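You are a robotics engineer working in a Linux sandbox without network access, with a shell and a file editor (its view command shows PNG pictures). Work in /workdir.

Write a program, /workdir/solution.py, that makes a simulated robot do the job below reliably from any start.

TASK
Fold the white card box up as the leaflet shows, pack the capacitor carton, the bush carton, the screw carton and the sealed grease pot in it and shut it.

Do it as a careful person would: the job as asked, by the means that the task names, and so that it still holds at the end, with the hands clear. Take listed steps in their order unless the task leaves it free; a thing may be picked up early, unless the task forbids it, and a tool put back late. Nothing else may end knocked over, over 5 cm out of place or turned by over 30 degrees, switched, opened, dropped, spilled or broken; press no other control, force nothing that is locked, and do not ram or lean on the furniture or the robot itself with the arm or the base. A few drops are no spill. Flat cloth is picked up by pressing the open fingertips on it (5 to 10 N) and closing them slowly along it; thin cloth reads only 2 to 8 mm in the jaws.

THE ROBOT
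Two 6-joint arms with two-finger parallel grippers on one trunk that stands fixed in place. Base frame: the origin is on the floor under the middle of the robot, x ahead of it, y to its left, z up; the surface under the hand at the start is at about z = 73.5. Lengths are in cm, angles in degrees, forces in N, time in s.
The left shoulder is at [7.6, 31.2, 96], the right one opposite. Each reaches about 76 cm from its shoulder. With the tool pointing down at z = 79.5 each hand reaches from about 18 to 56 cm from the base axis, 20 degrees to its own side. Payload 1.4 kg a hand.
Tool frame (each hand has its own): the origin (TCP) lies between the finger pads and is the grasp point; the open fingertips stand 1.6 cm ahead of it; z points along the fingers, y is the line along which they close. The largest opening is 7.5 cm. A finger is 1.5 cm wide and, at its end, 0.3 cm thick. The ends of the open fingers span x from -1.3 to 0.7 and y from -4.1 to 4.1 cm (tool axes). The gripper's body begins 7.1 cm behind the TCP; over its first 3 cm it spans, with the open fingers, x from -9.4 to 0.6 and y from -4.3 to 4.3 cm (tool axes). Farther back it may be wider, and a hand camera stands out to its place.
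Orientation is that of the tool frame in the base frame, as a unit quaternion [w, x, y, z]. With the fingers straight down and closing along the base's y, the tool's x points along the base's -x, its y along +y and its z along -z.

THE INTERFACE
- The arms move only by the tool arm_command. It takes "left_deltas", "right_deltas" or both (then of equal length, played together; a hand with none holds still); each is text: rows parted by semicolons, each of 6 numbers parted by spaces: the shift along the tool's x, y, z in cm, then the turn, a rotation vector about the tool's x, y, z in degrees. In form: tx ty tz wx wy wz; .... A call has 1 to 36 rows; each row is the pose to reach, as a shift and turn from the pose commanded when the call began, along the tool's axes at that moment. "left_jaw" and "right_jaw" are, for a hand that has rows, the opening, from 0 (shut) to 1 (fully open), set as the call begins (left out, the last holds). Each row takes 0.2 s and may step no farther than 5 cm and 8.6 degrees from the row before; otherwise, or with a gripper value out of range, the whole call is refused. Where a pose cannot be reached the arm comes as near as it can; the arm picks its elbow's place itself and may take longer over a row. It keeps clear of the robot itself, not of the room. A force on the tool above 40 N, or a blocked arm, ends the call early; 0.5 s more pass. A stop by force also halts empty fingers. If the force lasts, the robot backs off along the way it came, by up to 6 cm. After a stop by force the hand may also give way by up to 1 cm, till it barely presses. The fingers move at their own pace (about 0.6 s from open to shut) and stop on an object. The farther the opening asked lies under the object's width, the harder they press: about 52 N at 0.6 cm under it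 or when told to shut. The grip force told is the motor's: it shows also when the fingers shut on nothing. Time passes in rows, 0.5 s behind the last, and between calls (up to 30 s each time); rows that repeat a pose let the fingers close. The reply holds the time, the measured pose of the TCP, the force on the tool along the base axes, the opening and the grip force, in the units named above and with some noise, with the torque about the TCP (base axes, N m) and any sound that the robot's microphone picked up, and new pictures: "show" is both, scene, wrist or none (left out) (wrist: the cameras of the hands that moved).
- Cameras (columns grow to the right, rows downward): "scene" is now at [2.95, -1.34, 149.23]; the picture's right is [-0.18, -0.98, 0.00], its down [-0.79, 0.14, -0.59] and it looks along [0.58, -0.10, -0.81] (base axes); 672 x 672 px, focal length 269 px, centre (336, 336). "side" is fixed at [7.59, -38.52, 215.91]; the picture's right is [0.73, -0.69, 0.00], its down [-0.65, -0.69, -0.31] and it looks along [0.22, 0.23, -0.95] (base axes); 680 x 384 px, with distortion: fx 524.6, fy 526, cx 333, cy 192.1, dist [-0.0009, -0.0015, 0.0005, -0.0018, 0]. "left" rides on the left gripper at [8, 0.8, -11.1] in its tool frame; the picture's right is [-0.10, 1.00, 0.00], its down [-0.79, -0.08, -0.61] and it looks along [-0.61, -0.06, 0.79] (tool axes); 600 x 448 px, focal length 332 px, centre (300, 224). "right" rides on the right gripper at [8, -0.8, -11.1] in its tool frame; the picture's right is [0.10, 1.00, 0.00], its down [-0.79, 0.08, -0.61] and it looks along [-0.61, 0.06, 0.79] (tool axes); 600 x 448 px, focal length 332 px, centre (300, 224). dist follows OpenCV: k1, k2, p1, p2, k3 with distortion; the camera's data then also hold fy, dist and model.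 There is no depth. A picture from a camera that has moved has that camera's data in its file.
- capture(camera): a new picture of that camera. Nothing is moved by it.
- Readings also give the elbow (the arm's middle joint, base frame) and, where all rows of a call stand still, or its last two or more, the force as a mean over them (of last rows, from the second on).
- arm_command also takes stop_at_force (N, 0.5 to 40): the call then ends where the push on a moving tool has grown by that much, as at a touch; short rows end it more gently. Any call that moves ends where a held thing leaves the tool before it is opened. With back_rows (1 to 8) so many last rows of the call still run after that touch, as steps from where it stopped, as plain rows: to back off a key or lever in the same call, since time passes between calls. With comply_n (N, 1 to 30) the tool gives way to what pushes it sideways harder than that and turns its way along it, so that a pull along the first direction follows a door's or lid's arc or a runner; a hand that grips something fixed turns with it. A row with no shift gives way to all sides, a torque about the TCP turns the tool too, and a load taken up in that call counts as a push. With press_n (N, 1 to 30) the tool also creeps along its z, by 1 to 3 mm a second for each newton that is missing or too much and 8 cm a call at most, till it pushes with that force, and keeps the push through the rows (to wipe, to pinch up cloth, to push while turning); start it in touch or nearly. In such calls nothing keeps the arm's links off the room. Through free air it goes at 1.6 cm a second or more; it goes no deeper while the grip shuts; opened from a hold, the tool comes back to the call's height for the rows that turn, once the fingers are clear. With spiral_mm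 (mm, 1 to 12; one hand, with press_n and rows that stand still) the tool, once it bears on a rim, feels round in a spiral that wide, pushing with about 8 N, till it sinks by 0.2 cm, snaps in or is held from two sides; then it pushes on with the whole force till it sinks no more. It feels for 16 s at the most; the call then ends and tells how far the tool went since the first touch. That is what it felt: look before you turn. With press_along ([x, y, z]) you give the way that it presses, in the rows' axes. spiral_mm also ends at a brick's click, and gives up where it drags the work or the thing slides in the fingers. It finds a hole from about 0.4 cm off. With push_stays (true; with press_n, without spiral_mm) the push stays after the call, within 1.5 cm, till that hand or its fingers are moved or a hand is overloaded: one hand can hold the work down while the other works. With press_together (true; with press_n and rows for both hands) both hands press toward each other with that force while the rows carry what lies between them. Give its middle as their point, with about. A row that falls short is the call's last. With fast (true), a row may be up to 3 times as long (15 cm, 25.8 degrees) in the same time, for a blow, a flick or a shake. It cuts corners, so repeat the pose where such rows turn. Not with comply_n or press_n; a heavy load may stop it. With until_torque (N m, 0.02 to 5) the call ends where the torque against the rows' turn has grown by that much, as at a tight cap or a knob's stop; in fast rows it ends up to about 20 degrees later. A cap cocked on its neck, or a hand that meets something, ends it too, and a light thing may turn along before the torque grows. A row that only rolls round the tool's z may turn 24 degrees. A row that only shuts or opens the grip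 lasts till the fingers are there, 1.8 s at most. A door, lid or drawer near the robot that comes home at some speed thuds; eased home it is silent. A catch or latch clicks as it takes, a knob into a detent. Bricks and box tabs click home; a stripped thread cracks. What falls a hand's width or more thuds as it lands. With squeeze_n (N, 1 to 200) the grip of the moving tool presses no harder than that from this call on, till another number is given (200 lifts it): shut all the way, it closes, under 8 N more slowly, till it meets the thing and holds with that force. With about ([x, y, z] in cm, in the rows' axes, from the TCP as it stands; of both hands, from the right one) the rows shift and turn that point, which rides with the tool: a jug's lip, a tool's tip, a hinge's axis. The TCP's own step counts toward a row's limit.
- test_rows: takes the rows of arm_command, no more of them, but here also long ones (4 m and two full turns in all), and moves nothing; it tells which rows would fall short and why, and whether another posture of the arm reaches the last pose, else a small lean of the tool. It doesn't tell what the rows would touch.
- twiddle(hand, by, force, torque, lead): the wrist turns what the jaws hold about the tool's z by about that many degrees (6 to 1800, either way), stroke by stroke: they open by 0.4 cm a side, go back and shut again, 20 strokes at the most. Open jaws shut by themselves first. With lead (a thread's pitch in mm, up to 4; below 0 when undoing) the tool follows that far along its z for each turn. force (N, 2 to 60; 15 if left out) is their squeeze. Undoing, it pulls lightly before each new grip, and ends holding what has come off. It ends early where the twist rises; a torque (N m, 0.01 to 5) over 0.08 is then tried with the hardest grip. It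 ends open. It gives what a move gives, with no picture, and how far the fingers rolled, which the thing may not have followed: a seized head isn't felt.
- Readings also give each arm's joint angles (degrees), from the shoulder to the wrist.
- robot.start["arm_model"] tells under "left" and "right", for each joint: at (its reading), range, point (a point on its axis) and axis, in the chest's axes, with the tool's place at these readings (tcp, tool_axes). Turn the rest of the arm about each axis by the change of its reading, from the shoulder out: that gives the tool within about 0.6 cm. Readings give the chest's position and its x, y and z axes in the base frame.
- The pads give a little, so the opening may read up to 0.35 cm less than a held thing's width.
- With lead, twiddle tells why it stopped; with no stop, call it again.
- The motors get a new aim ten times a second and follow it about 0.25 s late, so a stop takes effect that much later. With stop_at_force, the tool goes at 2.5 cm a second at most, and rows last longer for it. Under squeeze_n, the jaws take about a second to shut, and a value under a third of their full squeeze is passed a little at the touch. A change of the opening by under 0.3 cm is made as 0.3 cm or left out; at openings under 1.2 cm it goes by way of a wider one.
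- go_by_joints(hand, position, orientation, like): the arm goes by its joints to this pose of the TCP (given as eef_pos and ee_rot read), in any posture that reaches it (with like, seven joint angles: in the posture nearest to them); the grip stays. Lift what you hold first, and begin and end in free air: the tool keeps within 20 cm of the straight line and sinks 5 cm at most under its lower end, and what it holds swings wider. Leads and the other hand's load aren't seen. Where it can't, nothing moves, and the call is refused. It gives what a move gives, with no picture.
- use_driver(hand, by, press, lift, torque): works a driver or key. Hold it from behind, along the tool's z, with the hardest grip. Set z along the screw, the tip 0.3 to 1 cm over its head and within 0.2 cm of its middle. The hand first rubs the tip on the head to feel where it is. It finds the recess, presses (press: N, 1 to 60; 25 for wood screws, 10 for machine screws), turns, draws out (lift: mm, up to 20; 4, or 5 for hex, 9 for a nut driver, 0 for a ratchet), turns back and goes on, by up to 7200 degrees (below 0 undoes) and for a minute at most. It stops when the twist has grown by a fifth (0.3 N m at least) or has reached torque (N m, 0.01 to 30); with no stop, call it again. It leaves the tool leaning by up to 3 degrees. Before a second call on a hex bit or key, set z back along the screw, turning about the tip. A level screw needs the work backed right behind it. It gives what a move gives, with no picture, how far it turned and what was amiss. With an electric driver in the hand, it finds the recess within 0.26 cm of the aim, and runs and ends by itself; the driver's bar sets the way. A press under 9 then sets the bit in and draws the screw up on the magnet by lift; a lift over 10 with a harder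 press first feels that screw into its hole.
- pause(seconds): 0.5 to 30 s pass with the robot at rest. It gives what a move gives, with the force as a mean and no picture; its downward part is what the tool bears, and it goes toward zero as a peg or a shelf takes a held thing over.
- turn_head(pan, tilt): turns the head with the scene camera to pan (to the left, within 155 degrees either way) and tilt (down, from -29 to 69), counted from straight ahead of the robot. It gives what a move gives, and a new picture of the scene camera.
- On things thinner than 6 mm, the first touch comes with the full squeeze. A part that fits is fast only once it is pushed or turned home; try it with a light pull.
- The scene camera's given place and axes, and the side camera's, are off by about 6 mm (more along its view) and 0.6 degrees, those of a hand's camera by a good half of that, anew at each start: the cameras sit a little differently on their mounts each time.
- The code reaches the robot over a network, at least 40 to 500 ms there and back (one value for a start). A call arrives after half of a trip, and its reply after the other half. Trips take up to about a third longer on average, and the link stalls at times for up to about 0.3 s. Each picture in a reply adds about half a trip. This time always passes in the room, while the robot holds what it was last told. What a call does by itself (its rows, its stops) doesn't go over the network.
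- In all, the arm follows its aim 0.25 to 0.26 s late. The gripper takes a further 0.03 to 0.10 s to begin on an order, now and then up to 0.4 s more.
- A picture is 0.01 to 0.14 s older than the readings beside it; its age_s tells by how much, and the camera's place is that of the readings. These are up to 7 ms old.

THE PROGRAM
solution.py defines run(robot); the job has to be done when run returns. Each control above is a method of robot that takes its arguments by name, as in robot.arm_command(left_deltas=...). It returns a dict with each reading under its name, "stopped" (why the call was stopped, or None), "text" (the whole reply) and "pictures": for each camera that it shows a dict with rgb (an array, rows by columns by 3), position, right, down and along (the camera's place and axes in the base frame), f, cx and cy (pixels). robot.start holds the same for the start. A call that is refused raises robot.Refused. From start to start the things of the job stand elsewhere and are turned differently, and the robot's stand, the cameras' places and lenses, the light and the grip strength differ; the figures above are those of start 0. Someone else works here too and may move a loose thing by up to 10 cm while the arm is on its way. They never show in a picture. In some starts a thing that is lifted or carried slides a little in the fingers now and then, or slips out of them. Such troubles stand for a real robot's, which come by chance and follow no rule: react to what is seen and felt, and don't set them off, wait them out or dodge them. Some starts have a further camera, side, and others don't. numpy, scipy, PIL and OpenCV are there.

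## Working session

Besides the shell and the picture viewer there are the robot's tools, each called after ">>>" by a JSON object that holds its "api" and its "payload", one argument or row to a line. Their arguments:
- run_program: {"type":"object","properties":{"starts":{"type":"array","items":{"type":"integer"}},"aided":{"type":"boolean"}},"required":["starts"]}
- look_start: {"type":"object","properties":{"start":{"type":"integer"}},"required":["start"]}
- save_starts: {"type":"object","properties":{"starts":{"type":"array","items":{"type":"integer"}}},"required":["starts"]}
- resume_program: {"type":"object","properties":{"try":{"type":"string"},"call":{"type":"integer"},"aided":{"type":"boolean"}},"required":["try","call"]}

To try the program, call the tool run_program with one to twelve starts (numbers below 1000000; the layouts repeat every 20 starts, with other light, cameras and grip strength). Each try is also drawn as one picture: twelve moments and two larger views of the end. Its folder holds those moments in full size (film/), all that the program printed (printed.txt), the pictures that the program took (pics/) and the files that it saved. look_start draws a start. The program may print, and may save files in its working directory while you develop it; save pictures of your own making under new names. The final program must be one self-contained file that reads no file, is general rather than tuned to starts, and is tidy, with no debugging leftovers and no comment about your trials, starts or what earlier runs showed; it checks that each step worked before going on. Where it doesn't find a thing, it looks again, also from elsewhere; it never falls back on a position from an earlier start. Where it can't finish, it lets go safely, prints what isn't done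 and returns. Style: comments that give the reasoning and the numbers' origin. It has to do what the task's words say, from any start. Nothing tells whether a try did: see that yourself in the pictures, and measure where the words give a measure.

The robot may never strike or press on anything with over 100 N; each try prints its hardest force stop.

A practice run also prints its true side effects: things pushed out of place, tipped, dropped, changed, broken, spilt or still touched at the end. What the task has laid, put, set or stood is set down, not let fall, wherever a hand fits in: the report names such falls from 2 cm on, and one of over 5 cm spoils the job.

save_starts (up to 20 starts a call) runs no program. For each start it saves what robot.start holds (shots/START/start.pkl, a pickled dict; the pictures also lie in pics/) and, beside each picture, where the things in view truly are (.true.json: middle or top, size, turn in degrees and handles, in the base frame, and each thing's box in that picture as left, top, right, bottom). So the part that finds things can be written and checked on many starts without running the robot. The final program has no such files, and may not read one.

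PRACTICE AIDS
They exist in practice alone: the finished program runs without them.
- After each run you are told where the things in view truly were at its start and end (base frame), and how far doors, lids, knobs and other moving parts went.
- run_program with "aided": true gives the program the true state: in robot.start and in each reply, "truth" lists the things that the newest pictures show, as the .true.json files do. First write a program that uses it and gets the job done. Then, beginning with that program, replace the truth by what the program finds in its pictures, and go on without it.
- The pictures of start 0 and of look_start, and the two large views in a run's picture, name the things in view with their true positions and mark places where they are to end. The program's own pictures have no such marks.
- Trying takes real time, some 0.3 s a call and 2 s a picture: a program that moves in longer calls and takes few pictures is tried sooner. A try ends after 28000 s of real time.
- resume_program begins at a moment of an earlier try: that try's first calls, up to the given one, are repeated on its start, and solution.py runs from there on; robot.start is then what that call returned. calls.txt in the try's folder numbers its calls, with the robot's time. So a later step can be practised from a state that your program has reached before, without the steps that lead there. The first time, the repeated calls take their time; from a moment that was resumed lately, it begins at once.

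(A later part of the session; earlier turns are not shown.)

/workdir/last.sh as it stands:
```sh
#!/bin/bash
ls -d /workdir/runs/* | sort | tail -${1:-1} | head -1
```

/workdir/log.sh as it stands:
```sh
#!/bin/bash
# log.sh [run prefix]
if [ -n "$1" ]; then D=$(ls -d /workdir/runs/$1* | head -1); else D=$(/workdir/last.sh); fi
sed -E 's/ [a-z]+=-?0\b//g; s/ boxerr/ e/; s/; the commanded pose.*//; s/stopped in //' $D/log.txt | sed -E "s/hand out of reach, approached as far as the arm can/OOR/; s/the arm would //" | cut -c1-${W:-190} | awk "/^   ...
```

```bash
cd /workdir && cat src/j_pack.py
```

```text
# ---------------------------------------------------------------------------------------------------------------------
# Packing
# ---------------------------------------------------------------------------------------------------------------------

# Size in cm, colour and place in the box. With a = log(R/G) and b = log(G/B), wood, card and the robot all lie in the band
# |a - b| < 0.2 from (-0.1, -0.1) to (0.4, 0.45), whatever the light; each test is positive only well off that band.
# The places leave 2 cm behind the front wall for the flap and 1.5 cm beside the side walls for the wings.
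ITEMS = {'capacitor carton': (V(5.6, 4, 2.2), lambda a, b: np.minimum(-a - b - .35, -b - .15), V(3.9, -2.5, T)),
         'bush carton': (V(4.8, 3.4, 2), lambda a, b: np.minimum(b - a - .35, b - .55), V(4.2, 4.1, T)),
         'screw carton': (V(4.4, 3, 1.8), lambda a, b: np.minimum(a - b - .35, a - .52), V(-4.2, -2.8, T)),
         'sealed grease pot': (V(4, 4, 2.1), lambda a, b: np.minimum(b - a - .27, np.minimum(-a - .06, b)), V(-4, 3.5, T))}
BOARD = 1.2                                                 # thickness of the board on which the things lie
BOX_CORNERS = np.array([(x, y, z) for x in (-.5, .5) for y in (-.5, .5) for z in (0, 1)])
POT_LID = np.array([(*(p / 2), z) for p in ROUND for z in (.68, 1)])     # only the pot's lid is green


class Sighting:
    """A thing's foot (base frame), its turn, its size as it lies, and by how many cm its outline missed the model's."""

    def __init__(self, foot, yaw, size, misfit):
        self.foot, self.yaw, self.size, self.misfit = foot, yaw, size, misfit

    def in_box_frame(self, cell):
        origin, B = cell.box()
        return B.T @ (self.foot - origin), B.T @ rot(Z, self.yaw)


def fit_outline(pic, eye, axes, pixels, shape, size, level):
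    """Compares how far a patch of colour reaches in 24 directions with the model's outline, at each turn of the model."""
    reach = (pixels @ ROUND.T).max(0)
    yaws = np.arange(0, 180, 2.)
    models = Rotation.from_euler('z', yaws[:, None], degrees=True).as_matrix() @ (shape * size).T
    middle = (pixels.max(0) + pixels.min(0)) / 2
    for _ in range(4):
        ray = axes @ V(*((middle - pic.c) / pic.f), 1)
        depth = (TABLE + level + size[2] / 2 - eye[2]) / min(ray[2], -.05)
        foot = eye + depth * ray - Z * size[2] / 2
        error = reach - (pic.pixels((models.transpose(0, 2, 1) + foot - eye) @ axes) @ ROUND.T).max(1)
        shift = error @ ROUND * 2 / len(ROUND)
        error -= shift @ ROUND.T
        blur = np.clip(error.mean(1, keepdims=True), -2.5, 0)          # blur eats up to 2.5 pixels off a patch
        misfit = np.sqrt(((error - .85 * blur) ** 2).mean(1)) * depth / pic.f
        best = misfit.argmin()
        middle = middle + shift[best]
    return Sighting(foot, yaws[best], size, misfit[best])


def spot_item(pic, eye, axes, name, level_at):
    """The patch in a picture that best matches a thing, or None. A carton that has fallen may lie on any face."""
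    size, colour, _ = ITEMS[name]
    light = np.log(cv2.GaussianBlur(pic.rgb.astype('f'), (0, 0), 1) + 6)
    mask = (colour(light[..., 0] - light[..., 1], light[..., 1] - light[..., 2]) > 0).astype(np.uint8)
    scale = pic.f / (eye[2] - TABLE)                        # pixels per cm, at most
    mask = cv2.morphologyEx(mask, cv2.MORPH_OPEN, np.ones((3, 3) if scale > 6 else (1, 1)))
    # The white label cuts the colour in two, so parts within 2 cm of each other belong together.
    count, groups, stats, _ = cv2.connectedComponentsWithStats(cv2.dilate(mask, np.ones((int(scale) * 2 + 1,) * 2)))
    shapes = [(POT_LID, size)] if 'pot' in name else [(BOX_CORNERS, size[list(k)]) for k in ((0, 1, 2), (0, 2, 1), (1, 2, 0))]
    found = []
    for group in 1 + np.argsort(-stats[1:, cv2.CC_STAT_AREA])[:4]:
        pixels = cv2.convexHull(np.argwhere(mask & (groups == group))[:, ::-1].astype(np.int32))[:, 0].astype(float)
        level = level_at(fit_outline(pic, eye, axes, pixels, *shapes[0], BOARD / 2).foot)
        fits = [fit_outline(pic, eye, axes, pixels, *shape, level) for shape in shapes]
        best = min(fits, key=lambda s: s.misfit + .12 * (s is not fits[0]))
        if best.misfit < .8 and 12 < best.foot[0] < 78 and abs(best.foot[1]) < 55:
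            found.append(best)
    return min(found, key=lambda s: s.misfit, default=None)


def finger_points(gap):
    """Points on the outside of both fingers and under the camera, from the fingertips, in tool axes."""
    z = np.arange(1.6, -6, -.8)
    flare, thick = (np.interp(-z, [-f[0] for f in FINGER], [f[k] for f in FINGER]) for k in (1, 2))
    points = [np.c_[.7 + (flare - .7) * part, side * (gap / 2 + thick * (1 - .7 * part)), z]
              for side in (-1, 1) for part in np.linspace(0, 1, 7)]
    return np.vstack(points + [[(x, y, -9.5) for x in np.arange(6, 10.1, .8) for y in np.arange(-2.4, 2.5, .8)]]) - TIP


class Packer:
    """Finds the four things with the cameras and sets them into the box with the left hand."""
    HAND, GRIP_HEIGHT, CARRY_HEIGHT = 'left', .6, 8.5      # fingertips over a thing's foot; over the table, to clear the walls
    SQUEEZE = 8                                             # N: ample for things of under 100 g, and gentle on a carton

    def __init__(self, cell):
        self.cell, self.known = cell, {}

    def level_at(self, foot):
        origin, B = self.cell.box()
        if np.all(abs(B.T @ (foot - origin))[:2] < (9, 8.3)):
            return T
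        return BOARD if self.cell.table.is_raised(foot[:2]) else 0

    def look(self, camera):
        """Notes all things that a new picture shows, and returns them."""
        pic = self.cell.picture(camera)
        eye, axes = self.cell.camera(camera, pic)
        seen = {name: spot_item(pic, eye, axes, name, self.level_at) for name in ITEMS}
        seen = {name: s for name, s in seen.items() if s}
        for name, s in seen.items():
            # A thing half hidden by a finger doesn't replace a clear sighting at the same place.
            if name not in self.known or s.misfit < .2 or np.linalg.norm(s.foot - self.known[name].foot) > 3:
                self.known[name] = s
        print(self.cell.n, camera, self.cell.items(seen)) #D
        return seen

    def look_at(self, point, height, roll=0):
        origin, B = self.cell.box()
        above = B.T @ (V(*point[:2], TABLE + height) - origin)
        self.cell.travel(self.HAND, self.cell.upright(self.HAND, above, roll=roll), height=10, gap=OPEN)
        return self.look(self.HAND)

    def search(self, name):
        """Looks where the thing was last seen, then with the head, then over the table's left half and the box."""
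        if name in self.known and name in self.look_at(self.known[name].foot, 10):
            return
        park(self.cell, self.HAND)
        if name in self.look('scene') and name in self.look_at(self.known[name].foot, 10):
            return
        for point, roll in (((45, 18), 0), (self.cell.x[BOX], 0), ((55, 5), 30), ((33, 8), -30), ((50, 35), 0), ((33, 32), 30)):
            if name in self.look_at(point, 22, roll):
                return
        raise Trouble('the %s is nowhere to be seen' % name)

    def clearance(self, points, name):
        """How far points (box frame) stay from the box's walls and from the other things."""
        low = points[points[:, 2] < 6.2]
        room = [abs((abs(low[:, :2]) - (9.15, 8.4)).max(1)).min() - .45]
        for other, s in self.known.items():
            foot, R = s.in_box_frame(self.cell)
            if other != name:
                room.append((abs((low - foot - Z * s.size[2] / 2) @ R) - s.size / 2).max(1).min())
        return min(room)

    def plan(self, name):
        """The grasp and the pose in the box that leave most room for the fingers and the joints. The thing stays level,
        so the hand has the same slant in both."""
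        cell, s = self.cell, self.known[name]
        foot, R = s.in_box_frame(cell)
        def worth(pose, points):
            reach = margin(self.HAND, *cell.world(pose))
            return min(reach, 12) / 12 + (min(self.clearance(pose.tip + points @ pose.R.T, name), .9) if reach > -5 else -9)
        options = []
        for side in range(0, 360, 30 if 'pot' in name else 90):
            width = s.size[1 if side % 180 == 0 else 0]
            for slant in (5, 15, 22, 29):
                tilt = frame(-Z - np.tan(np.radians(slant)) * X, X)
                grasp = Pose(foot + Z * self.GRIP_HEIGHT, R @ rot(Z, side) @ tilt)
                value = worth(grasp, finger_points(min(width + 2.4, OPEN))) - .1 * width - .01 * abs(slant - 15)
                options.append((value, width, grasp, tilt))
        plans = []
        for value, width, grasp, tilt in sorted(options, key=lambda o: -o[0])[:6]:
            body = (BOX_CORNERS * s.size - Z * self.GRIP_HEIGHT) @ R.T @ grasp.R
            points = np.vstack([finger_points(width + 1.2), body * (.75 if 'pot' in name else 1)])
            for owner, (_, _, place) in ITEMS.items():
                for yaw in range(-180, 180, 15):
                    drop = Pose(place + Z * (self.GRIP_HEIGHT + .1), rot(Z, yaw) @ tilt)
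                    plans.append((value + worth(drop, points) - .6 * (owner != name), width, grasp, drop))
        print('   plan %.2f w%.1f slant %.0f' % (lambda p: (p[0], p[1], np.degrees(np.arccos(-p[2].R[2, 2]))))(max(plans, key=lambda p: p[0]))) #D
        return max(plans, key=lambda p: p[0])[1:]

    def pick(self, name, lower):
        """Returns the thing's width and where to set it down, or None if the jaws didn't get it."""
        cell, hand = self.cell, self.HAND
        self.search(name)
        for last_try in (False, False, False, True):
            before = self.known[name]
            width, grasp, drop = self.plan(name)
            gap = min(width + 2.4, OPEN)
            cell.travel(hand, Pose(grasp.tip - 7 * grasp.R[:, 2], grasp.R), height=8.5, gap=OPEN, squeeze_n=30)
            s = self.look(hand).get(name)
            if s is None:
                return None
            self.known[name] = s
            turned = 0 if 'pot' in name else (s.yaw - before.yaw + 90) % 180 - 90
            if last_try or s.misfit < .2 and np.linalg.norm(s.foot - before.foot) < 1.5 and abs(turned) < 12 and np.all(s.size == before.size):
                break
        tip = s.in_box_frame(cell)[0] + Z * self.GRIP_HEIGHT
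        grasp = Pose(V(*tip[:2], max(tip[2] - lower, self.GRIP_HEIGHT)), rot(Z, turned) @ grasp.R)
        above = Pose(grasp.tip - 3.5 * grasp.R[:, 2], grasp.R)
        cell.move(hand, above, above, gap=gap)
        if cell.move(hand, grasp, step=1.2):
            cell.move(hand, *[grasp] * 7, gap=0, squeeze_n=self.SQUEEZE)
        print(cell.n, 'grasp', name, width, cell.gap(hand), cell.last[hand + '_gripper_force'], cell.force(hand)) #D
        if abs(cell.gap(hand) + .15 - width) < .5:
            return width, drop
        cell.move(hand, *[grasp] * 3, Pose(grasp.tip + 6 * Z, grasp.R), gap=gap, squeeze_n=30)
        return None

    def set_down(self, name, width, drop):
        """Carries the thing over the walls and lets go of it on the box's floor, unless it has slipped out on the way."""
        cell, hand = self.cell, self.HAND
        def held():
            return cell.gap(hand) > 1.2
        def above():
            return Pose(V(*drop.tip[:2], self.CARRY_HEIGHT), drop.R)
        try:
            approach(cell, hand, above, height=self.CARRY_HEIGHT, holding=True)
        except Slipped:
            pass
        if held():
            cell.move(hand, Pose(drop.tip + 1.2 * Z, drop.R), step=2, holding=True) and cell.move(hand, drop, step=.6, holding=True)
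        print(cell.n, 'drop', name, cell.gap(hand), cell.force(hand), cell.pose(hand).tip - drop.tip) #D
        if held():
            origin, B = cell.box()
            self.known[name] = Sighting(origin + B @ V(*drop.tip[:2], T), 0, self.known[name].size, .2)
        here = cell.pose(hand)
        cell.move(hand, *[here] * 4, gap=cell.gap(hand) + 1.3, squeeze_n=30)
        cell.move(hand, Pose(V(*here.tip[:2], max(here.tip[2], self.CARRY_HEIGHT)), here.R), step=2)

    def is_packed(self, name):
        """Seen on the box's floor, out of the way of the flap and the wings."""
        self.search(name)
        s = self.known[name]
        foot, R = s.in_box_frame(self.cell)
        outline = foot + (POT_LID if 'pot' in name else BOX_CORNERS) * s.size @ R.T
        return np.all(abs(outline[:, :2] - (0, .5)) < (8.5, 7.9))

    def pack(self, name):
        for attempt in range(6):
            held = self.pick(name, lower=BOARD * (attempt % 3 == 2))
            if held:
                self.set_down(name, *held)
                if self.is_packed(name):
                    return
        raise Trouble('the %s could not be put into the box' % name)
```

```bash
cd /workdir && cat src/e_cell.py
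```

```text
HINGES = NAMES[1:]
BOX, FOLDS = slice(0, 3), slice(3, 3 + len(HINGES))
JOINTS = {h: slice(FOLDS.stop + 9 * i, FOLDS.stop + 9 * i + 6) for i, h in enumerate(HANDS)}
MOUNT = {h: slice(JOINTS[h].stop, JOINTS[h].stop + 3) for h in HANDS}
OPEN = 7.5
CORNER = V(.7, 0, 1.3) - TIP
class Pose:
    """Where the point between the fingertips is to be (box frame), and the force with which the hand is to push at a point."""
    def __init__(s, tip, R, push=V(0, 0, 0), at=None):
        s.tip, s.R, s.push, s.at = tip, R, push, tip if at is None else at
class Cell:
    def __init__(s, robot):
        s.robot, s.last = robot, robot.start
        s.aim = {h: s.reading(h) for h in HANDS}
        s.x = np.zeros(MOUNT['right'].stop)
        spread = np.full(len(s.x), .05)
        for h in HANDS:
            spread[JOINTS[h]], spread[MOUNT[h]] = (.7, .7, 1, 2, 2, 2.5), .35
        s.P = np.diag(spread ** 2)
        s.shift = {h: np.zeros(3) for h in HANDS}
        s.seen, s.clicks = {}, 0
    def call(s, name, **arguments):
        reply = getattr(s.robot, name)(**arguments)
        if 'left_eef_pos' in reply:
            s.last = reply
        s.clicks += sum(line.count('click') for line in reply['text'].split('\n') if line.startswith('heard'))
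        return reply
    def reading(s, hand):
        w, x, y, z = s.last[hand + '_ee_rot']
        R = Rotation.from_quat([x, y, z, w]).as_matrix()
        return V(*s.last[hand + '_eef_pos']) + R @ TIP, R
    def box(s, x=None):
        x = s.x if x is None else x
        return V(x[0], x[1], TABLE), rot(Z, x[2])
    def fold(s, name):
        return s.x[FOLDS][HINGES.index(name)]
    def spread(s, name):
        return np.sqrt(np.diag(s.P)[FOLDS][HINGES.index(name)])
    def expect(s, name, angle, spread):
        i = FOLDS.start + HINGES.index(name)
        s.x[i], s.P[i], s.P[:, i] = angle, 0, 0
        s.P[i, i] = spread ** 2
    def loosen(s, cm, degrees, folds=0):
        s.P[BOX, BOX] += np.diag(V(cm, cm, degrees) ** 2)
        s.P[FOLDS, FOLDS] += np.diag((folds * (abs(s.x[FOLDS]) > 3)) ** 2.)
    def pose(s, hand):
        """The hand's true pose in the box frame."""
        tip, R = s.reading(hand); o, B = s.box()
        tip, R = bent(arm(hand, tip, R), tip, R, s.x[JOINTS[hand]])
        return Pose(B.T @ (tip - o), B.T @ R)
    def gap(s, hand):
        return s.last[hand + '_opening']
    def force(s, hand):
        return s.box()[1].T @ V(*s.last[hand + '_ft_force'])
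    def world(s, pose):
        o, B = s.box()
        return o + B @ pose.tip, B @ pose.R
    def command(s, hand, pose):
        """What the readings have to be asked for, so that the hand stands at the pose and pushes as it says."""
        o, B = s.box(); tip, R = s.world(pose)
        chain = arm(hand, tip, R)
        give = np.degrees(torques(chain, B @ pose.push, o + B @ pose.at) / STIFFNESS)
        return bent(chain, tip, R, give - s.x[JOINTS[hand]])
    def margin(s, hand, pose):
        return min(margin(hand, *s.world(pose)), margin(hand, *s.command(hand, pose)))
    def drive(s, hand, targets, step=3.0, swing=7.0, gap=None, holding=False, **options):
        """Straight moves through targets given as readings. Tells whether the hand went all the way."""
        rows = []; tip, R = s.aim[hand]
        for to_tip, to_R in targets:
            w = turn_between(R, to_R)
            n = int(max(np.linalg.norm(to_tip - tip) / step, np.linalg.norm(w) / swing)) + 1
            rows += [(tip + (to_tip - tip) * i / n, R @ turn(w * i / n)) for i in range(1, n + 1)]
            tip, R = to_tip, to_R
        if gap is not None:
            options[hand + '_jaw'] = float(np.clip(gap / OPEN, 0, 1))
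        for first in range(0, len(rows), 36):
            tip, R = s.aim[hand]; part = rows[first:first + 36]
            options[hand + '_deltas'] = '; '.join(
                ' '.join('%.3f' % v for v in (*(R.T @ (t - Q @ TIP - tip) + TIP), *turn_between(R, Q))) for t, Q in part)
            reply = s.call('arm_command', **options)
            s.aim[hand] = part[-1]
            if reply['stopped'] or 'out of reach' in reply['text']:
                if reply['stopped'] or np.linalg.norm(s.reading(hand)[0] - s.aim[hand][0]) > 4:
                    s.aim[hand] = s.reading(hand)
                lost = re.search(r'row (\d+).*left the tool', reply['stopped'] or '')
                if lost and not holding:
                    return s.drive(hand, rows[first + int(lost[1]) - 1:], 1.01 * step, 1.01 * swing, holding=True, **options)
                return False
        return True
    def move(s, hand, *poses, **options):
        return s.drive(hand, [s.command(hand, p) for p in poses], **options)
    def follow(s, hand, pose, push, gap=None, rows=2, load=1, **options):
        """One step against a springy load. The wrist gives by about 1 cm for 2.5 N, so the hand's lag tells the push for the next step."""
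        s.move(hand, *[Pose(pose.tip, pose.R, push)] * rows, gap=gap, step=1, **options)
        return np.clip(push + 2 * load * (pose.tip - s.pose(hand).tip), -14, 14)
    def travel(s, hand, pose, height=14, **options):
        """Up, across with the last joint kept within its range, and down."""
        (t0, R0), (t1, R1) = s.aim[hand], s.command(hand, pose)
        a, b = (V(t[0], t[1], max(t[2], TABLE + height)) for t in (t0, t1))
        roll0, roll1 = (arm(hand, t, R)[0][5] for t, R in (s.reading(hand), (t1, R1)))
        way = [(a, R0)]
        steps = int(max(np.linalg.norm(b - a) / 10, abs(roll1 - roll0) / 30)) + 1
        for f in np.arange(1, steps) / steps:
            t = a + (b - a) * f
            way.append((t, rolled(hand, t, unit(R0[:, 2] * (1 - f) + R1[:, 2] * f), roll0 + (roll1 - roll0) * f)))
        done = s.drive(hand, [(t, eased(hand, t, R)) for t, R in way + [(b, R1)]] + [(t1, R1)], **options)
        s.settle(hand)
        if options.get('holding') and s.gap(hand) < 1.2 or 'left the tool' in (s.last['stopped'] or ''):
            raise Slipped('the %s hand has lost what it held' % hand)
        if not done and np.linalg.norm(s.reading(hand)[0] - t1) > 1.5:
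            raise Trouble('the %s hand cannot get to where it is needed' % hand)
    def picture(s, camera):
        return Picture(s.call('capture', camera=camera)['pictures'][camera])
    def camera(s, name, pic):
        """A camera's true place and axes in the base frame."""
        if name not in HANDS:
            return pic.pos, pic.axes
        tip, R = s.reading(name); t, Q = s.world(s.pose(name))
        return t + Q @ (R.T @ (pic.pos - tip) + s.shift[name]), Q @ turn(s.x[MOUNT[name]]) @ R.T @ pic.axes
    def angles(s):
        return dict(zip(HINGES, s.x[FOLDS]))
    def settle(s, hand):
        """In free air the arm rests within 2 mm of its aim, so more than that is what a stop has left over."""
        (t0, R0), (t1, R1) = s.aim[hand], s.reading(hand)
        if np.linalg.norm(t1 - t0) > .3 or np.linalg.norm(turn_between(R0, R1)) > .9:
            s.aim[hand] = t1, R1
    def hide_fingers(s, hand, pic):
        tip, R = s.reading(hand); lens, axes = R.T @ (pic.pos - tip) + s.shift[hand], R.T @ pic.axes
        solids = [[(x, side * (s.gap(hand) / 2 + y), z) for z, flare, thick in pair for x in (flare, .7) for y in (0, thick)]
                  for side in (-1, 1) for pair in zip(FINGER, FINGER[1:])]
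        for solid in solids + [[(x, y, z) for x in (-9.4, .7) for y in (-6, 6) for z in (-6.8, -12)]]:
            pic.hide((np.array(solid) - TIP - lens) @ axes)
    def match(s, hand, pic, pressing=False):
        """Fits the card's edges in a picture of the hand's camera, starting from the present estimate."""
        tip, R = s.reading(hand); chain = arm(hand, tip, R)
        lens, axes = R.T @ (pic.pos - tip) + s.shift[hand], R.T @ pic.axes
        L = np.linalg.cholesky(s.P + 1e-9 * np.eye(len(s.x)))
        play = V(.3, 1, 1, 1.5, 1.5, 1) if pressing else V(.15, .15, .2, .3, .3, .3)
        def scene(z):
            x = s.x + L @ z[6:]; o, B = s.box(x)
            t, Q = bent(chain, tip, R, x[JOINTS[hand]] + play * z[:6])
            return B.T @ (t + Q @ lens - o), B.T @ Q @ turn(x[MOUNT[hand]]) @ axes, dict(zip(HINGES, x[FOLDS]))
        z, C, seen = fit(pic, scene, 6 + len(s.x))
        good, due = np.sum(list(seen.values()), 0)
        return dict(x=s.x + L @ z[6:], P=L @ C[6:, 6:] @ L.T, seen=seen, good=good, share=good / max(due, 55), view=scene(z))
    def look(s, hand, fold=None, guesses=(), pic=None):
        """Updates the estimate from a picture. Where the edges aren't as expected, the card may have slid or a fold be elsewhere."""
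        s.settle(hand)
        pic = pic or s.picture(hand)
        s.hide_fingers(hand, pic)
        shows = lambda m: fold is None or m['seen'][fold][0] >= max(8, .45 * m['seen'][fold][1])
        best = s.match(hand, pic); kept = s.x.copy(), s.P.copy()
        s.loosen(2.5, 6, 5)
        for guess in (None, None, *guesses):
            if best['share'] > .75 and shows(best):
                break
            if guess is not None:
                s.expect(fold, guess, 10)
            other = s.match(hand, pic)
            if other['good'] + 30 * shows(other) > 1.05 * best['good'] + 30 * shows(best):
                best = other
        found = best['share'] > .55
        s.x, s.P = (best['x'], best['P']) if found else kept
        s.seen = best['seen']; s.debug(pic, best['view'])
        return found and shows(best) and (fold is None or s.spread(fold) < 3.5)
    def upright(s, hand, tip, lean=V(0, 0, 0), roll=0):
        """The pose at a point with the last joint at roll, leaning so many degrees toward a level direction if it can."""
        o, B = s.box(); at = o + B @ tip
        return Pose(tip, B.T @ eased(hand, at, rolled(hand, at, B @ turn(np.cross(Z, lean)) @ -Z, roll)))
    def measure(s, hand, fold, expected, guesses=range(0, 101, 20)):
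        """Measures a fold after work on it: from where the hand is and, if that isn't clear, from two more places."""
        s.expect(fold, expected, 10); s.loosen(.5, 1.5)
        for roll in (None, 0, 50):
            if roll is not None:
                R, t = panel_poses(dict(zip(HINGES, s.x[FOLDS])))[fold]
                middle = R @ V(*PANELS[fold]['outline'].mean(0), 0) + t
                s.travel(hand, s.upright(hand, middle * (.8, 1, 0) + Z * 10, roll=roll), height=10, gap=OPEN)
                s.expect(fold, s.fold(fold), 10)
            if s.look(hand, fold, guesses):
                return True
        return False
    def debug(s, *a):
        pass
    def find_fingers(s, hand, pic):
        """Corrects the camera's place on the hand by where it sees the open fingertips."""
        tip, R = s.reading(hand); lens, axes = R.T @ (pic.pos - tip), R.T @ pic.axes
        corners = [CORNER + Y * side * (s.gap(hand) / 2 + .08) for side in (-1, 1)]
        pixels = [find_tip(pic, pic.pixels((c - lens) @ axes)) for c in corners]
        if any(p is None for p in pixels):
            return False
        rays = [unit(axes @ V(*((p - pic.c) / pic.f), 1)) for p in pixels]
        across = [np.eye(3) - np.outer(r, r) for r in rays]
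        shift = np.linalg.solve(sum(across) + .005 * np.eye(3), sum(A @ (c - lens) for A, c in zip(across, corners)))
        if np.linalg.norm(shift) > 1.5:
            return False
        s.shift[hand] = shift
        return True
```

```bash
cd /workdir && cat src/f_place.py
```

```text
def park(cell, hand):
    """Takes a hand out of the other's way and out of the head camera's view of the table."""
    origin, B = cell.box()
    tip = V(28, -48 * SIDE[hand], TABLE + 24)
    if np.linalg.norm(cell.reading(hand)[0] - tip) > 8:
        cell.travel(hand, cell.upright(hand, B.T @ (tip - origin)), height=20)
def survey(cell):
    """Finds the card, as it is folded now, and what stands round it."""
    for hand in HANDS:
        park(cell, hand)
    for pan, tilt in ((-10, 60), (-25, 52), (8, 68)):
        table = TableMap(Picture(cell.call('turn_head', pan=pan, tilt=tilt)['pictures']['scene']))
        box, contrast = table.find_card(cell.angles())
        print(cell.n, 'survey', box, contrast) #D
        if contrast > .55:
            table.find_room(cell.angles(), box)
            cell.table, cell.x[BOX] = table, box
            cell.P[BOX], cell.P[:, BOX] = 0, 0
            cell.loosen(1.2, 2)
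            return
    raise Trouble('the box is nowhere to be seen')
def approach(cell, hand, pose, **options):
    """Goes to pose(), which lies in free air, and checks from there that the box is where it is thought to be."""
    for attempt in range(4):
        cell.travel(hand, pose(), **options)
        before = cell.pose(hand).tip
        cell.loosen(.25, .7)
        if not cell.look(hand):
            print(cell.n, 'approach: look failed', cell.state()) #D
            relocate(cell, hand)
        elif np.linalg.norm(cell.pose(hand).tip - before) < 1.5:
            return
    raise Trouble('the box is not where the cameras expect it')
def relocate(cell, hand):
    """Looks at the box from higher up and, if it has been moved far, searches the table for it."""
    cell.loosen(1.5, 4)
    for attempt in range(3):
        cell.travel(hand, cell.upright(hand, V(3, 2, 14), roll=(0, 0, 45)[attempt]))
        if cell.look(hand):
            return
        if attempt == 0:
            survey(cell)
    raise Trouble('the box does not look as it should')
def calibrate(cell, hand):
    """Finds the hand camera's place from the fingertips, seen against the white card, and then the arm's errors."""
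    for attempt, roll in enumerate((0, 40, -40, 20)):
        cell.travel(hand, cell.upright(hand, V(4, 2 if hand == 'right' else -6, 10 - attempt), roll=roll), gap=OPEN)
        pic = cell.picture(hand)
        found = cell.find_fingers(hand, pic)
        if not cell.look(hand, pic=pic):
            relocate(cell, hand)
        print(cell.n, 'cal', hand, found, cell.shift[hand], cell.x[JOINTS[hand]], cell.state()) #D
        if found:
            return
def press(cell, hand, pose, force):
    """Lowers the fingertips on the card. The height is known to 2 mm only, so the sink is set by the force that is read."""
    cell.move(hand, Pose(pose.tip, pose.R, -Z * 4), Pose(pose.tip, pose.R, -Z * (force - 5)), step=.6)
    for _ in range(4):
        error = force - cell.force(hand)[2]
        if abs(error) < 4:
            break
        pose = Pose(pose.tip - Z * np.clip(error * .03, -.4, .4), pose.R)
        cell.move(hand, Pose(pose.tip, pose.R, -Z * (force - 5)))
    return pose
def drag(cell, goal, hand='right'):
    """Slides the flat card under the fingertips, without turning it."""
    pose = cell.upright(hand, Z * T)
    cell.travel(hand, Pose(pose.tip + 2 * Z, pose.R), height=10, gap=0)
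    pose = press(cell, hand, pose, 14)
    start, at = cell.x[BOX].copy(), cell.pose(hand).tip
    way = cell.box()[1].T @ V(*(goal - start)[:2], 0); push = unit(way) * 3
    for f in np.r_[np.linspace(0, 1, int(np.linalg.norm(way) / 4) + 2)[1:], 1, 1]:
        tip = V(*(at + f * way)[:2], pose.tip[2])
        push = cell.follow(hand, Pose(tip, pose.R), V(*push[:2], -9), load=.6)
        pose = Pose(tip - Z * np.clip((14 - cell.force(hand)[2]) * .02, -.3, .3), pose.R)
        if f == 1 and np.linalg.norm((cell.pose(hand).tip - at - way)[:2]) < .6:
            break
    end = cell.pose(hand).tip
    cell.move(hand, Pose(V(*end[:2], pose.tip[2]), pose.R, -Z * 6), Pose(end + 3 * Z, pose.R), step=1)
    cell.x[:2] += (cell.box()[1] @ (end - at))[:2]
    cell.loosen(1, 4)
def wall_grip(cell, hand, wall, height=0, angle=None):
    """The poses in which a hand can take a standing side wall by the middle of its edge, the fingertips 3.2 cm from its crease."""
    crease, out, _ = CREASES[wall]; axis = np.cross(out, Z); angle = angle or cell.fold(wall)
    up = rot(axis, angle) @ out
    return [Pose(crease - Z * T / 2 + up * (3.2 + height), frame(-up + slant * axis, side * axis)) for side in (1, -1) for slant in (0, -.3, .3)]
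def carry(cell, goal, hand='right'):
    """Takes a standing side wall and slides the card by it."""
    start = cell.x[BOX].copy(); error = goal - start; error[2] = (error[2] + 180) % 360 - 180
    def room(option):
        rooms = []
        for cell.x[BOX] in (start + error, start):
            rooms.append(cell.margin(hand, wall_grip(cell, hand, option[0])[option[1]]))
        return min(*rooms, 15) - 3 * (option[1] % 3 > 0)
    wall, k = max([(w, k) for w in ('far', 'near') if cell.fold(w) > 55 for k in range(6)], key=room)
    approach(cell, hand, lambda: wall_grip(cell, hand, wall, 4.5)[k], height=9, gap=4, squeeze_n=20)
    start = cell.x[BOX].copy(); error = goal - start; error[2] = (error[2] + 180) % 360 - 180
    grip = wall_grip(cell, hand, wall)[k]
    cell.move(hand, grip, step=1.5)
    cell.move(hand, *[grip] * 4, gap=0)
    print(cell.n, 'carry', wall, k, cell.gap(hand), cell.force(hand)) #D
    way = []
    for f, lift in ((0, .5), (.5, .5), (1, .5), (1, 0)):
        cell.x[BOX] = start + f * error
        way.append(cell.command(hand, Pose(grip.tip + Z * lift, grip.R)))
    cell.drive(hand, way, step=1.5, swing=4)
    cell.move(hand, *[grip] * 4, wall_grip(cell, hand, wall, 4.5)[k], gap=3, step=1.5)
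    cell.loosen(.5, 1.5); cell.expect(wall, cell.fold(wall), 3)
def free_spot(cell, wish, work):
    """The pose nearest to the wish at which the floor panel lies on the table and both the card and the points where the
    fingers will work are 2 cm clear of the board and the leaflet. Reach is tightest along x, so that is given up last."""
    points = np.vstack(panel_corners(cell.angles()))[:, :2]
    points = np.vstack([points, (points + np.roll(points, 1, 0)) / 2, *work])
    xy = np.stack(np.meshgrid(np.arange(-12, 8, .5), np.arange(-10, 8, .5)), -1).reshape(-1, 2)
    spots = []
    for turned in range(-15, 16, 3) if is_standing(cell) else [0]:
        B = rot(Z, wish[2] + turned)[:2, :2]
        at = wish[:2] + xy[:, None]
        cramped = np.maximum(2 - cell.table.room_at(at + points @ B.T), 0)
        overhang = np.maximum(-.5 - cell.table.behind_edge(at + PANELS['floor']['outline'] @ B.T).min(1), 0)
        cost = (xy ** 2) @ (1, .5) + (turned / 3) ** 2 + 20 * cramped.max(1) + 10 * (cramped == 2).sum(1) + 10 * overhang ** 2
        spots.append((cost.min(), *(wish + (*xy[cost.argmin()], turned))))
    return V(*min(spots)[1:])
def is_standing(cell):
    return max(cell.fold('far'), cell.fold('near')) > 55
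def place(cell, wish, work=()):
    """Brings the card to where the arms can do the next steps."""
    for attempt in range(3):
        if not is_standing(cell):
            wish = V(*wish[:2], cell.x[2])
        goal = free_spot(cell, wish, work)
        goal[2] = cell.x[2] + (goal[2] - cell.x[2] + 180) % 360 - 180
        print(cell.n, 'place', wish, goal, 'off', goal - cell.x[BOX], cell.state()) #D
        if np.all(abs(goal - cell.x[BOX]) < V(1, 1.5, 3) * (1 + attempt)):
            return
        (carry if is_standing(cell) else drag)(cell, goal)
        approach(cell, 'right', lambda: cell.upright('right', V(4, 2, 12)), height=10, gap=OPEN)
```

```bash
cd /workdir && W=170 ./log.sh 079_start20 | head -70; cat runs/079_start20/printed.txt | tail -20
```

```text
2 survey [ 51. -22. 151.] 0.9119288
4 cal right False [0. 0. 0.] [-0.17 -0.63 -0.59 -0.16 -1.7  -0.4 ] [] e 1.0 0.0 -0.3 m212
6 cal right True [ 0.23  0.49 -0.59] [-0.19 -0.49 -0.51 -0.32 -1.91 -0.51] [] e 0.4 0.6 -0.3 m140
6 place [ 42.   -20.   150.68] [ 42.5  -20.   150.68] off [-8.83  0.47  0.  ] [] e 0.4 0.6 -0.3 m140
16 place [ 42.   -20.   153.56] [ 42.5  -20.   153.56] off [-1.65  0.23  0.  ] [] e 0.5 0.5 -0.4 m202
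19 cal left True [ 0.06 -0.16 -0.38] [ 0.19  0.27  0.6   2.7   0.88 -1.05] [] e -1.6 -0.6 -0.6 m143
21 scene bus m0.70 z1.2 e-1.9,-2.1,10 | scr m0.72 z1.2 e-1.2,-1.9,10 | sea m0.10 z1.2 e-0.4,-1.2,0
23 left cap m0.15 z1.2 e-1.4,-0.1,0 | bus m0.06 z1.2 e-1.5,0.0,-2 | scr m0.08 z1.2 e-1.3,0.0,-2 | sea m0.04 z1.2 e-1.5,0.2,0
   plan 3.40 w4.0 slant 15
25 left cap m0.10 z1.2 e-1.4,-0.1,-2 | bus m0.27 z1.2 e-1.6,0.6,6 | scr m0.08 z1.2 e-1.3,0.2,-2 | sea m0.05 z1.2 e-1.4,0.7,0
28 grasp capacitor carton 4.0 3.92 11.1 [-5.19 -3.04  0.  ]
32 drop capacitor carton 3.92 [-4.26  1.52  1.6 ] [ 0.45 -0.21 -0.19]
36 left cap m0.05 z0.0 e-1.6,-0.4,0
38 left bus m0.05 z1.2 e-1.5,-0.2,0 | sea m0.67 z1.2 e-0.5,-0.5,0
   plan 3.39 w3.4 slant 22
40 left cap m0.12 z0.0 e-1.7,0.6,0 | bus m0.06 z1.2 e-2.3,0.3,2 | scr m0.61 z1.2 e-1.6,-0.8,-90 | sea m0.07 z1.2 e-1.9,0.5,0
43 grasp bush carton 3.4 3.35 7.0 [ 1.49  0.6  -0.1 ]
45 approach: look failed [] e -1.4 -0.7 0.6 m69
49 approach: look failed [] e -1.6 -0.4 0.5 m70
53 approach: look failed [] e -1.6 -0.4 0.4 m48
57 approach: look failed [] e -1.6 -0.4 0.4 m67
TROUBLE the box is not where the cameras expect it
   ! 60  ['heard: thud']
61 left scr m0.09 z1.2 e-1.9,-0.0,-2 | sea m0.05 z1.2 e-2.0,0.2,0
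   plan 3.36 w3.0 slant 29
63 left cap m0.62 z0.0 e-2.8,1.7,9 | bus m0.14 z0.3 e-2.0,3.3,-10 | scr m0.13 z1.2 e-2.1,0.3,0 | sea m0.08 z1.2 e-2.3,1.1,0
66 grasp screw carton 3.0 2.89 11.5 [-3.24 -1.11  2.2 ]
68 approach: look failed [] e -1.6 -0.5 0.4 m10
74 approach: look failed [] e -1.7 -0.6 -0.1 m52
78 approach: look failed [] e -1.5 -0.4 0.4 m60
TROUBLE the box is not where the cameras expect it
   ! 81  ['heard: thud']
82 left cap m0.08 z0.0 e-1.9,0.2,1 | sea m0.03 z1.2 e-1.8,-0.1,0
   plan 2.22 w4.0 slant 15
84 left cap m0.70 z0.0 e-2.9,1.1,-15 | bus m0.26 z0.0! e-18.5,37.0,68 | scr m0.54 z0.3 e-4.3,-1.5,-63 | sea m0.04 z1.2 e-1.8,0.3,0
87 grasp sealed grease pot 4.0 3.89 8.1 [-4.31 -1.19 -0.4 ]
89 approach: look failed [] e -1.6 -0.4 0.3 m60
93 approach: look failed [] e -1.6 -0.3 0.6 m50
99 approach: look failed [] e -1.5 -0.6 -0.4 m61
103 survey [ 44. -22. 154.] 0.8925645
TROUBLE the box is not where the cameras expect it
107 scene cap m0.65 z0.0! e-1.9,-0.8,1 | scr m0.33 z0.3 e0.6,-1.5,-15
```

```bash
cd /workdir && cat src/z_dev.py; cat src/b_kin.py; cat src/a_head.py
```

```text
import pickle, builtins, os, zlib
np.set_printoptions(precision=2, suppress=True, linewidth=200)
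_log = open('log.txt', 'w')
def print(*a): builtins.print(*a, file=_log, flush=True)
TRUE = {'left side': 'far', 'right side': 'near', 'left front ear': 'far front', 'left back ear': 'far back', 'right front ear': 'near front', 'right back ear': 'near back',
        'front wall': 'front', 'wall top': 'top', 'inner wall': 'inner', 'back wall': 'back', 'lid': 'lid', 'left lid wing': 'far wing', 'right lid wing': 'near wing'}
short = lambda n: ''.join(w[0] for w in n.split()) if ' ' in n else n
_Cell = Cell
class Cell(_Cell):
    def __init__(s, robot):
        _Cell.__init__(s, robot); s.n = 0; s.true = {}; s.tbox = None; s.things = {}; s.note(robot.start); s.rec = []
    def note(s, o):
        t = o.get('truth')
        if isinstance(t, dict): t = t.get('things', t)
        for x in t or []:
            n = x['name'].replace('white card box', '').strip(); s.things[n] = x
            if n == '': s.tbox = V(*x['centre'][:2], x['yaw'])
            if 'now' in x: s.true[TRUE.get(n, 'flap' if 'flap' in n else n)] = x['now']
        if 'inner' in [TRUE.get(x['name'].replace('white card box', '').strip()) for x in t or []]: s.true['inner'] += s.true.get('top', 0)
    def call(s, name, **a):
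        o = _Cell.call(s, name, **a); s.n += 1; s.note(o)
        extra = [l[:150] for l in o['text'].split('\n') if any(k in l for k in ('reach', 'sound', 'heard', 'click', 'thud'))]
        if extra or o.get('stopped'): print('   !', s.n, (o.get('stopped') or '')[:90], extra)
        if 'passed its limit' in (o.get('stopped') or '') and 'stop_at_force' not in a:
            s.stops = getattr(s, 'stops', 0) + 1
            if s.stops > getattr(s, 'allow', 1): raise SystemExit
        return o
    def debug(s, pic, scene):
        im = pic.rgb.copy(); im[..., 2][pic.free == 0] = 110; f = find_edges(pic, *scene, 4)
        if f is not None:
            for p, e in zip(f[2], abs(f[4]).min(1)): cv2.circle(im, tuple(int(v) for v in np.round(p)), 1, (0, 255, 0) if e < 1.5 else (255, 0, 0), -1)
        cv2.putText(im, str(s.n), (5, 440), 0, .8, (0, 255, 255), 2)
        cv2.imwrite('v%03d.jpg' % s.n, im[..., ::-1])
    def look(s, hand, fold=None, guesses=(), pic=None):
        pic = pic or s.picture(hand)
        pickle.dump(dict(hand=hand, fold=fold, guesses=guesses, x=s.x, P=s.P, shift=s.shift, true=s.true, tbox=s.tbox, last={k: v for k, v in s.last.items() if k not in ('pictures', 'truth')},
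                         pic=dict(rgb=cv2.imencode('.png', pic.rgb)[1], f=pic.f, cx=pic.c[0] + .5, cy=pic.c[1] + .5, position=pic.pos, right=pic.axes[:, 0], down=pic.axes[:, 1], along=pic.axes[:, 2])), open('s%03d.pkl' % s.n, 'wb'))
        p = _Cell.look(s, hand, fold, guesses, pic); s.keep()
        return p
    def measure(s, hand, fold, *a, **k):
        n = s.n; ok = _Cell.measure(s, hand, fold, *a, **k)
        print(s.n, fold, 'ok' if ok else 'UNSURE', '+%d' % (s.n - n), s.seen[fold], '%.1f' % s.spread(fold), s.state(fold))
        return ok
    def keep(s):
        if hasattr(s, 'table'): open('table.z', 'wb').write(zlib.compress(pickle.dumps((s.table.edge, np.minimum(s.table.clearance * 10, 60).astype(np.uint8)))))
        pickle.dump((s.x, s.P, s.shift, s.aim), open('k%03d.pkl' % s.n, 'wb'))
    def load(s):
        s.x, s.P, s.shift, s.aim = pickle.loads(KEPT); s.n = RESUME
        if TABLEMAP:
            s.table = TableMap.__new__(TableMap); s.table.edge, c = pickle.loads(zlib.decompress(TABLEMAP)); s.table.clearance = c / 10
    def state(s, only=None):
        out = ['%s %.0f/%s' % (short(n), s.fold(n), '%.0f' % s.true[n] if n in s.true else '?') for n in HINGES if n == only or abs(s.fold(n) - s.true.get(n, s.fold(n))) > 3 or not only and abs(s.fold(n)) > 1.5]
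        e = s.x[BOX] - s.tbox if s.tbox is not None else s.x[BOX].copy(); e[2] = (e[2] + 180) % 360 - 180
        return '[%s] boxerr %.1f %.1f %.1f m%d' % (' '.join(out), *e, sum(g for g, _ in s.seen.values()))
    def items(s, seen):
        out = []
        for n, k in seen.items():
            t = s.things.get(n)
            out.append('%s m%.2f z%.1f%s' % (n[:3], k.misfit, k.foot[2] - TABLE, '' if k.size[2] == ITEMS[n][0][2] else '!') + (' e%.1f,%.1f,%.0f' % (*(k.foot - t['centre'])[:2], 0 if 'pot' in n else (k.yaw - t['yaw'] + 90) % 180 - 90) if t else ' at %s' % k.foot[:2]))
        return ' | '.join(out)
    def from_truth(s):
        s.x[BOX] = s.tbox; s.loosen(.1, .3)
        for n, a in s.true.items():
            if n in HINGES: s.expect(n, a, 1 if abs(a) > 1 else .05)
VERBOSE = False
HANDS = ('left', 'right')
SIDE = {'left': -1, 'right': 1}
TIP = V(.2, 0, 1.6)
WRIST = V(4.4, 0, 16.65) + TIP
# Sections through a finger, from the tip up: tool z, the flaring edge's x, thickness. The straight edge is at x = 0.7.
FINGER = [(1.6, -.4, .3), (-1.0, -3.4, .7), (-4.8, -9.4, 2.0), (-7.5, -9.4, 2.2)]
LIMITS = np.array([[-148, 173], [-88, 118], [20, 175], [-88, 88], [2, 178], [-118, 118]], float)
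STIFFNESS = V(300, 280, 250, 17, 17, 13)
def arm(hand, tip, R):
    """Joint angles, joint axes and a point on each axis for a pose of the fingertips; out of reach, the elbow is straight."""
    side = SIDE[hand]; base = V(6, -30 * side, 96)
    wrist = tip - R @ WRIST
    ahead = unit((wrist - base) * (1, 1, 0)); across = np.cross(Z, ahead)
    z = R[:, 2]; link = unit(z - across * (z @ across))
    shoulder, fourth = base + 2 * ahead, wrist - 7.4 * link
    a, b = (fourth - shoulder) @ ahead, (fourth - shoulder)[2]
    c = (a * a + b * b - 26.4 ** 2 - 25.23 ** 2) / (2 * 26.4 * 25.23)
    bend = np.degrees(np.arccos(np.clip(c, -1, 1)))
    q2 = np.degrees(np.arctan2(a, b) - np.arctan2(25.23 * sin(bend), 26.4 + 25.23 * c))
    q3 = bend + 13.77 - 100 * max(c - 1, 0)
    q4 = (np.degrees(np.arctan2(link @ ahead, link[2])) - q2 - q3 + 180) % 360 - 180
    q5 = 90 - side * np.degrees(np.arcsin(np.clip(z @ across, -1, 1)))
    fifth = np.cross(across, link)
    q6 = side * np.degrees(np.arctan2(np.cross(fifth, R[:, 0]) @ z, fifth @ R[:, 0]))
    q1 = side * np.degrees(np.arctan2(ahead[1], ahead[0]))
    elbow = shoulder + 26.4 * (ahead * sin(q2) + Z * cos(q2))
    return (V(q1, q2, q3, q4, q5, q6), np.array([Z, across, across, across, fifth, z]),
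            np.array([base, shoulder, elbow, fourth, wrist, wrist]))
def bent(chain, tip, R, degrees):
    """The pose after each joint of the chain has turned by so many degrees."""
    for axis, point, d in list(zip(chain[1], chain[2], degrees))[::-1]:
        Q = turn(axis * d)
        tip, R = point + Q @ (tip - point), Q @ R
    return tip, R
def torques(chain, force, at):
    return (chain[1] * np.cross((at - chain[2]) / 100, force)).sum(1)
def margin(hand, tip, R):
    """Degrees to the nearest joint limit; the wrist also has to stay clear of the robot's mounting plate (x < 15)."""
    chain = arm(hand, tip, R)
    return min((chain[0] - LIMITS[:, 0]).min(), (LIMITS[:, 1] - chain[0]).min(), (chain[2][5][0] - 24) * 4)
def rolled(hand, tip, z, roll):
    """Tool axes with z as given and the last joint at about roll."""
    R = frame(z, (V(6, -30 * SIDE[hand], 0) - tip) * (1, 1, 0))
    for _ in range(4):
        R = rot(z, (roll - arm(hand, tip, R)[0][5]) * SIDE[hand]) @ R
    return R
def eased(hand, tip, R):
    """The same axes, leant toward or away from the arm's base no more than it takes to bring them within reach."""
    across = np.cross(Z, (tip - V(6, -30 * SIDE[hand], 0)) * (1, 1, 0))
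    return max((rot(across, lean) @ R for lean in sorted(range(-40, 41, 4), key=abs)), key=lambda Q: min(margin(hand, tip, Q), 6))
import re
import numpy as np, cv2
from scipy.spatial.transform import Rotation
TABLE = 73.5
def V(*a):
    return np.array(a, float)
X, Y, Z = np.eye(3)
def unit(v):
    return v / np.linalg.norm(v)
def turn(vector):
    """Matrix of a rotation vector in degrees."""
    return cv2.Rodrigues(np.radians(V(*vector)))[0]
def rot(axis, degrees):
    return turn(unit(axis) * degrees)
def turn_between(A, B):
    """Rotation vector in degrees, in A's axes, that takes A to B."""
    return np.degrees(Rotation.from_matrix(A.T @ B).as_rotvec())
def frame(z, x):
    z = unit(z); x = unit(x - z * (x @ z))
    return np.column_stack([x, np.cross(z, x), z])
def cos(degrees):
    return np.cos(np.radians(degrees))
def sin(degrees):
    return np.sin(np.radians(degrees))
class Trouble(Exception):
    pass
class Slipped(Trouble):
    pass
```

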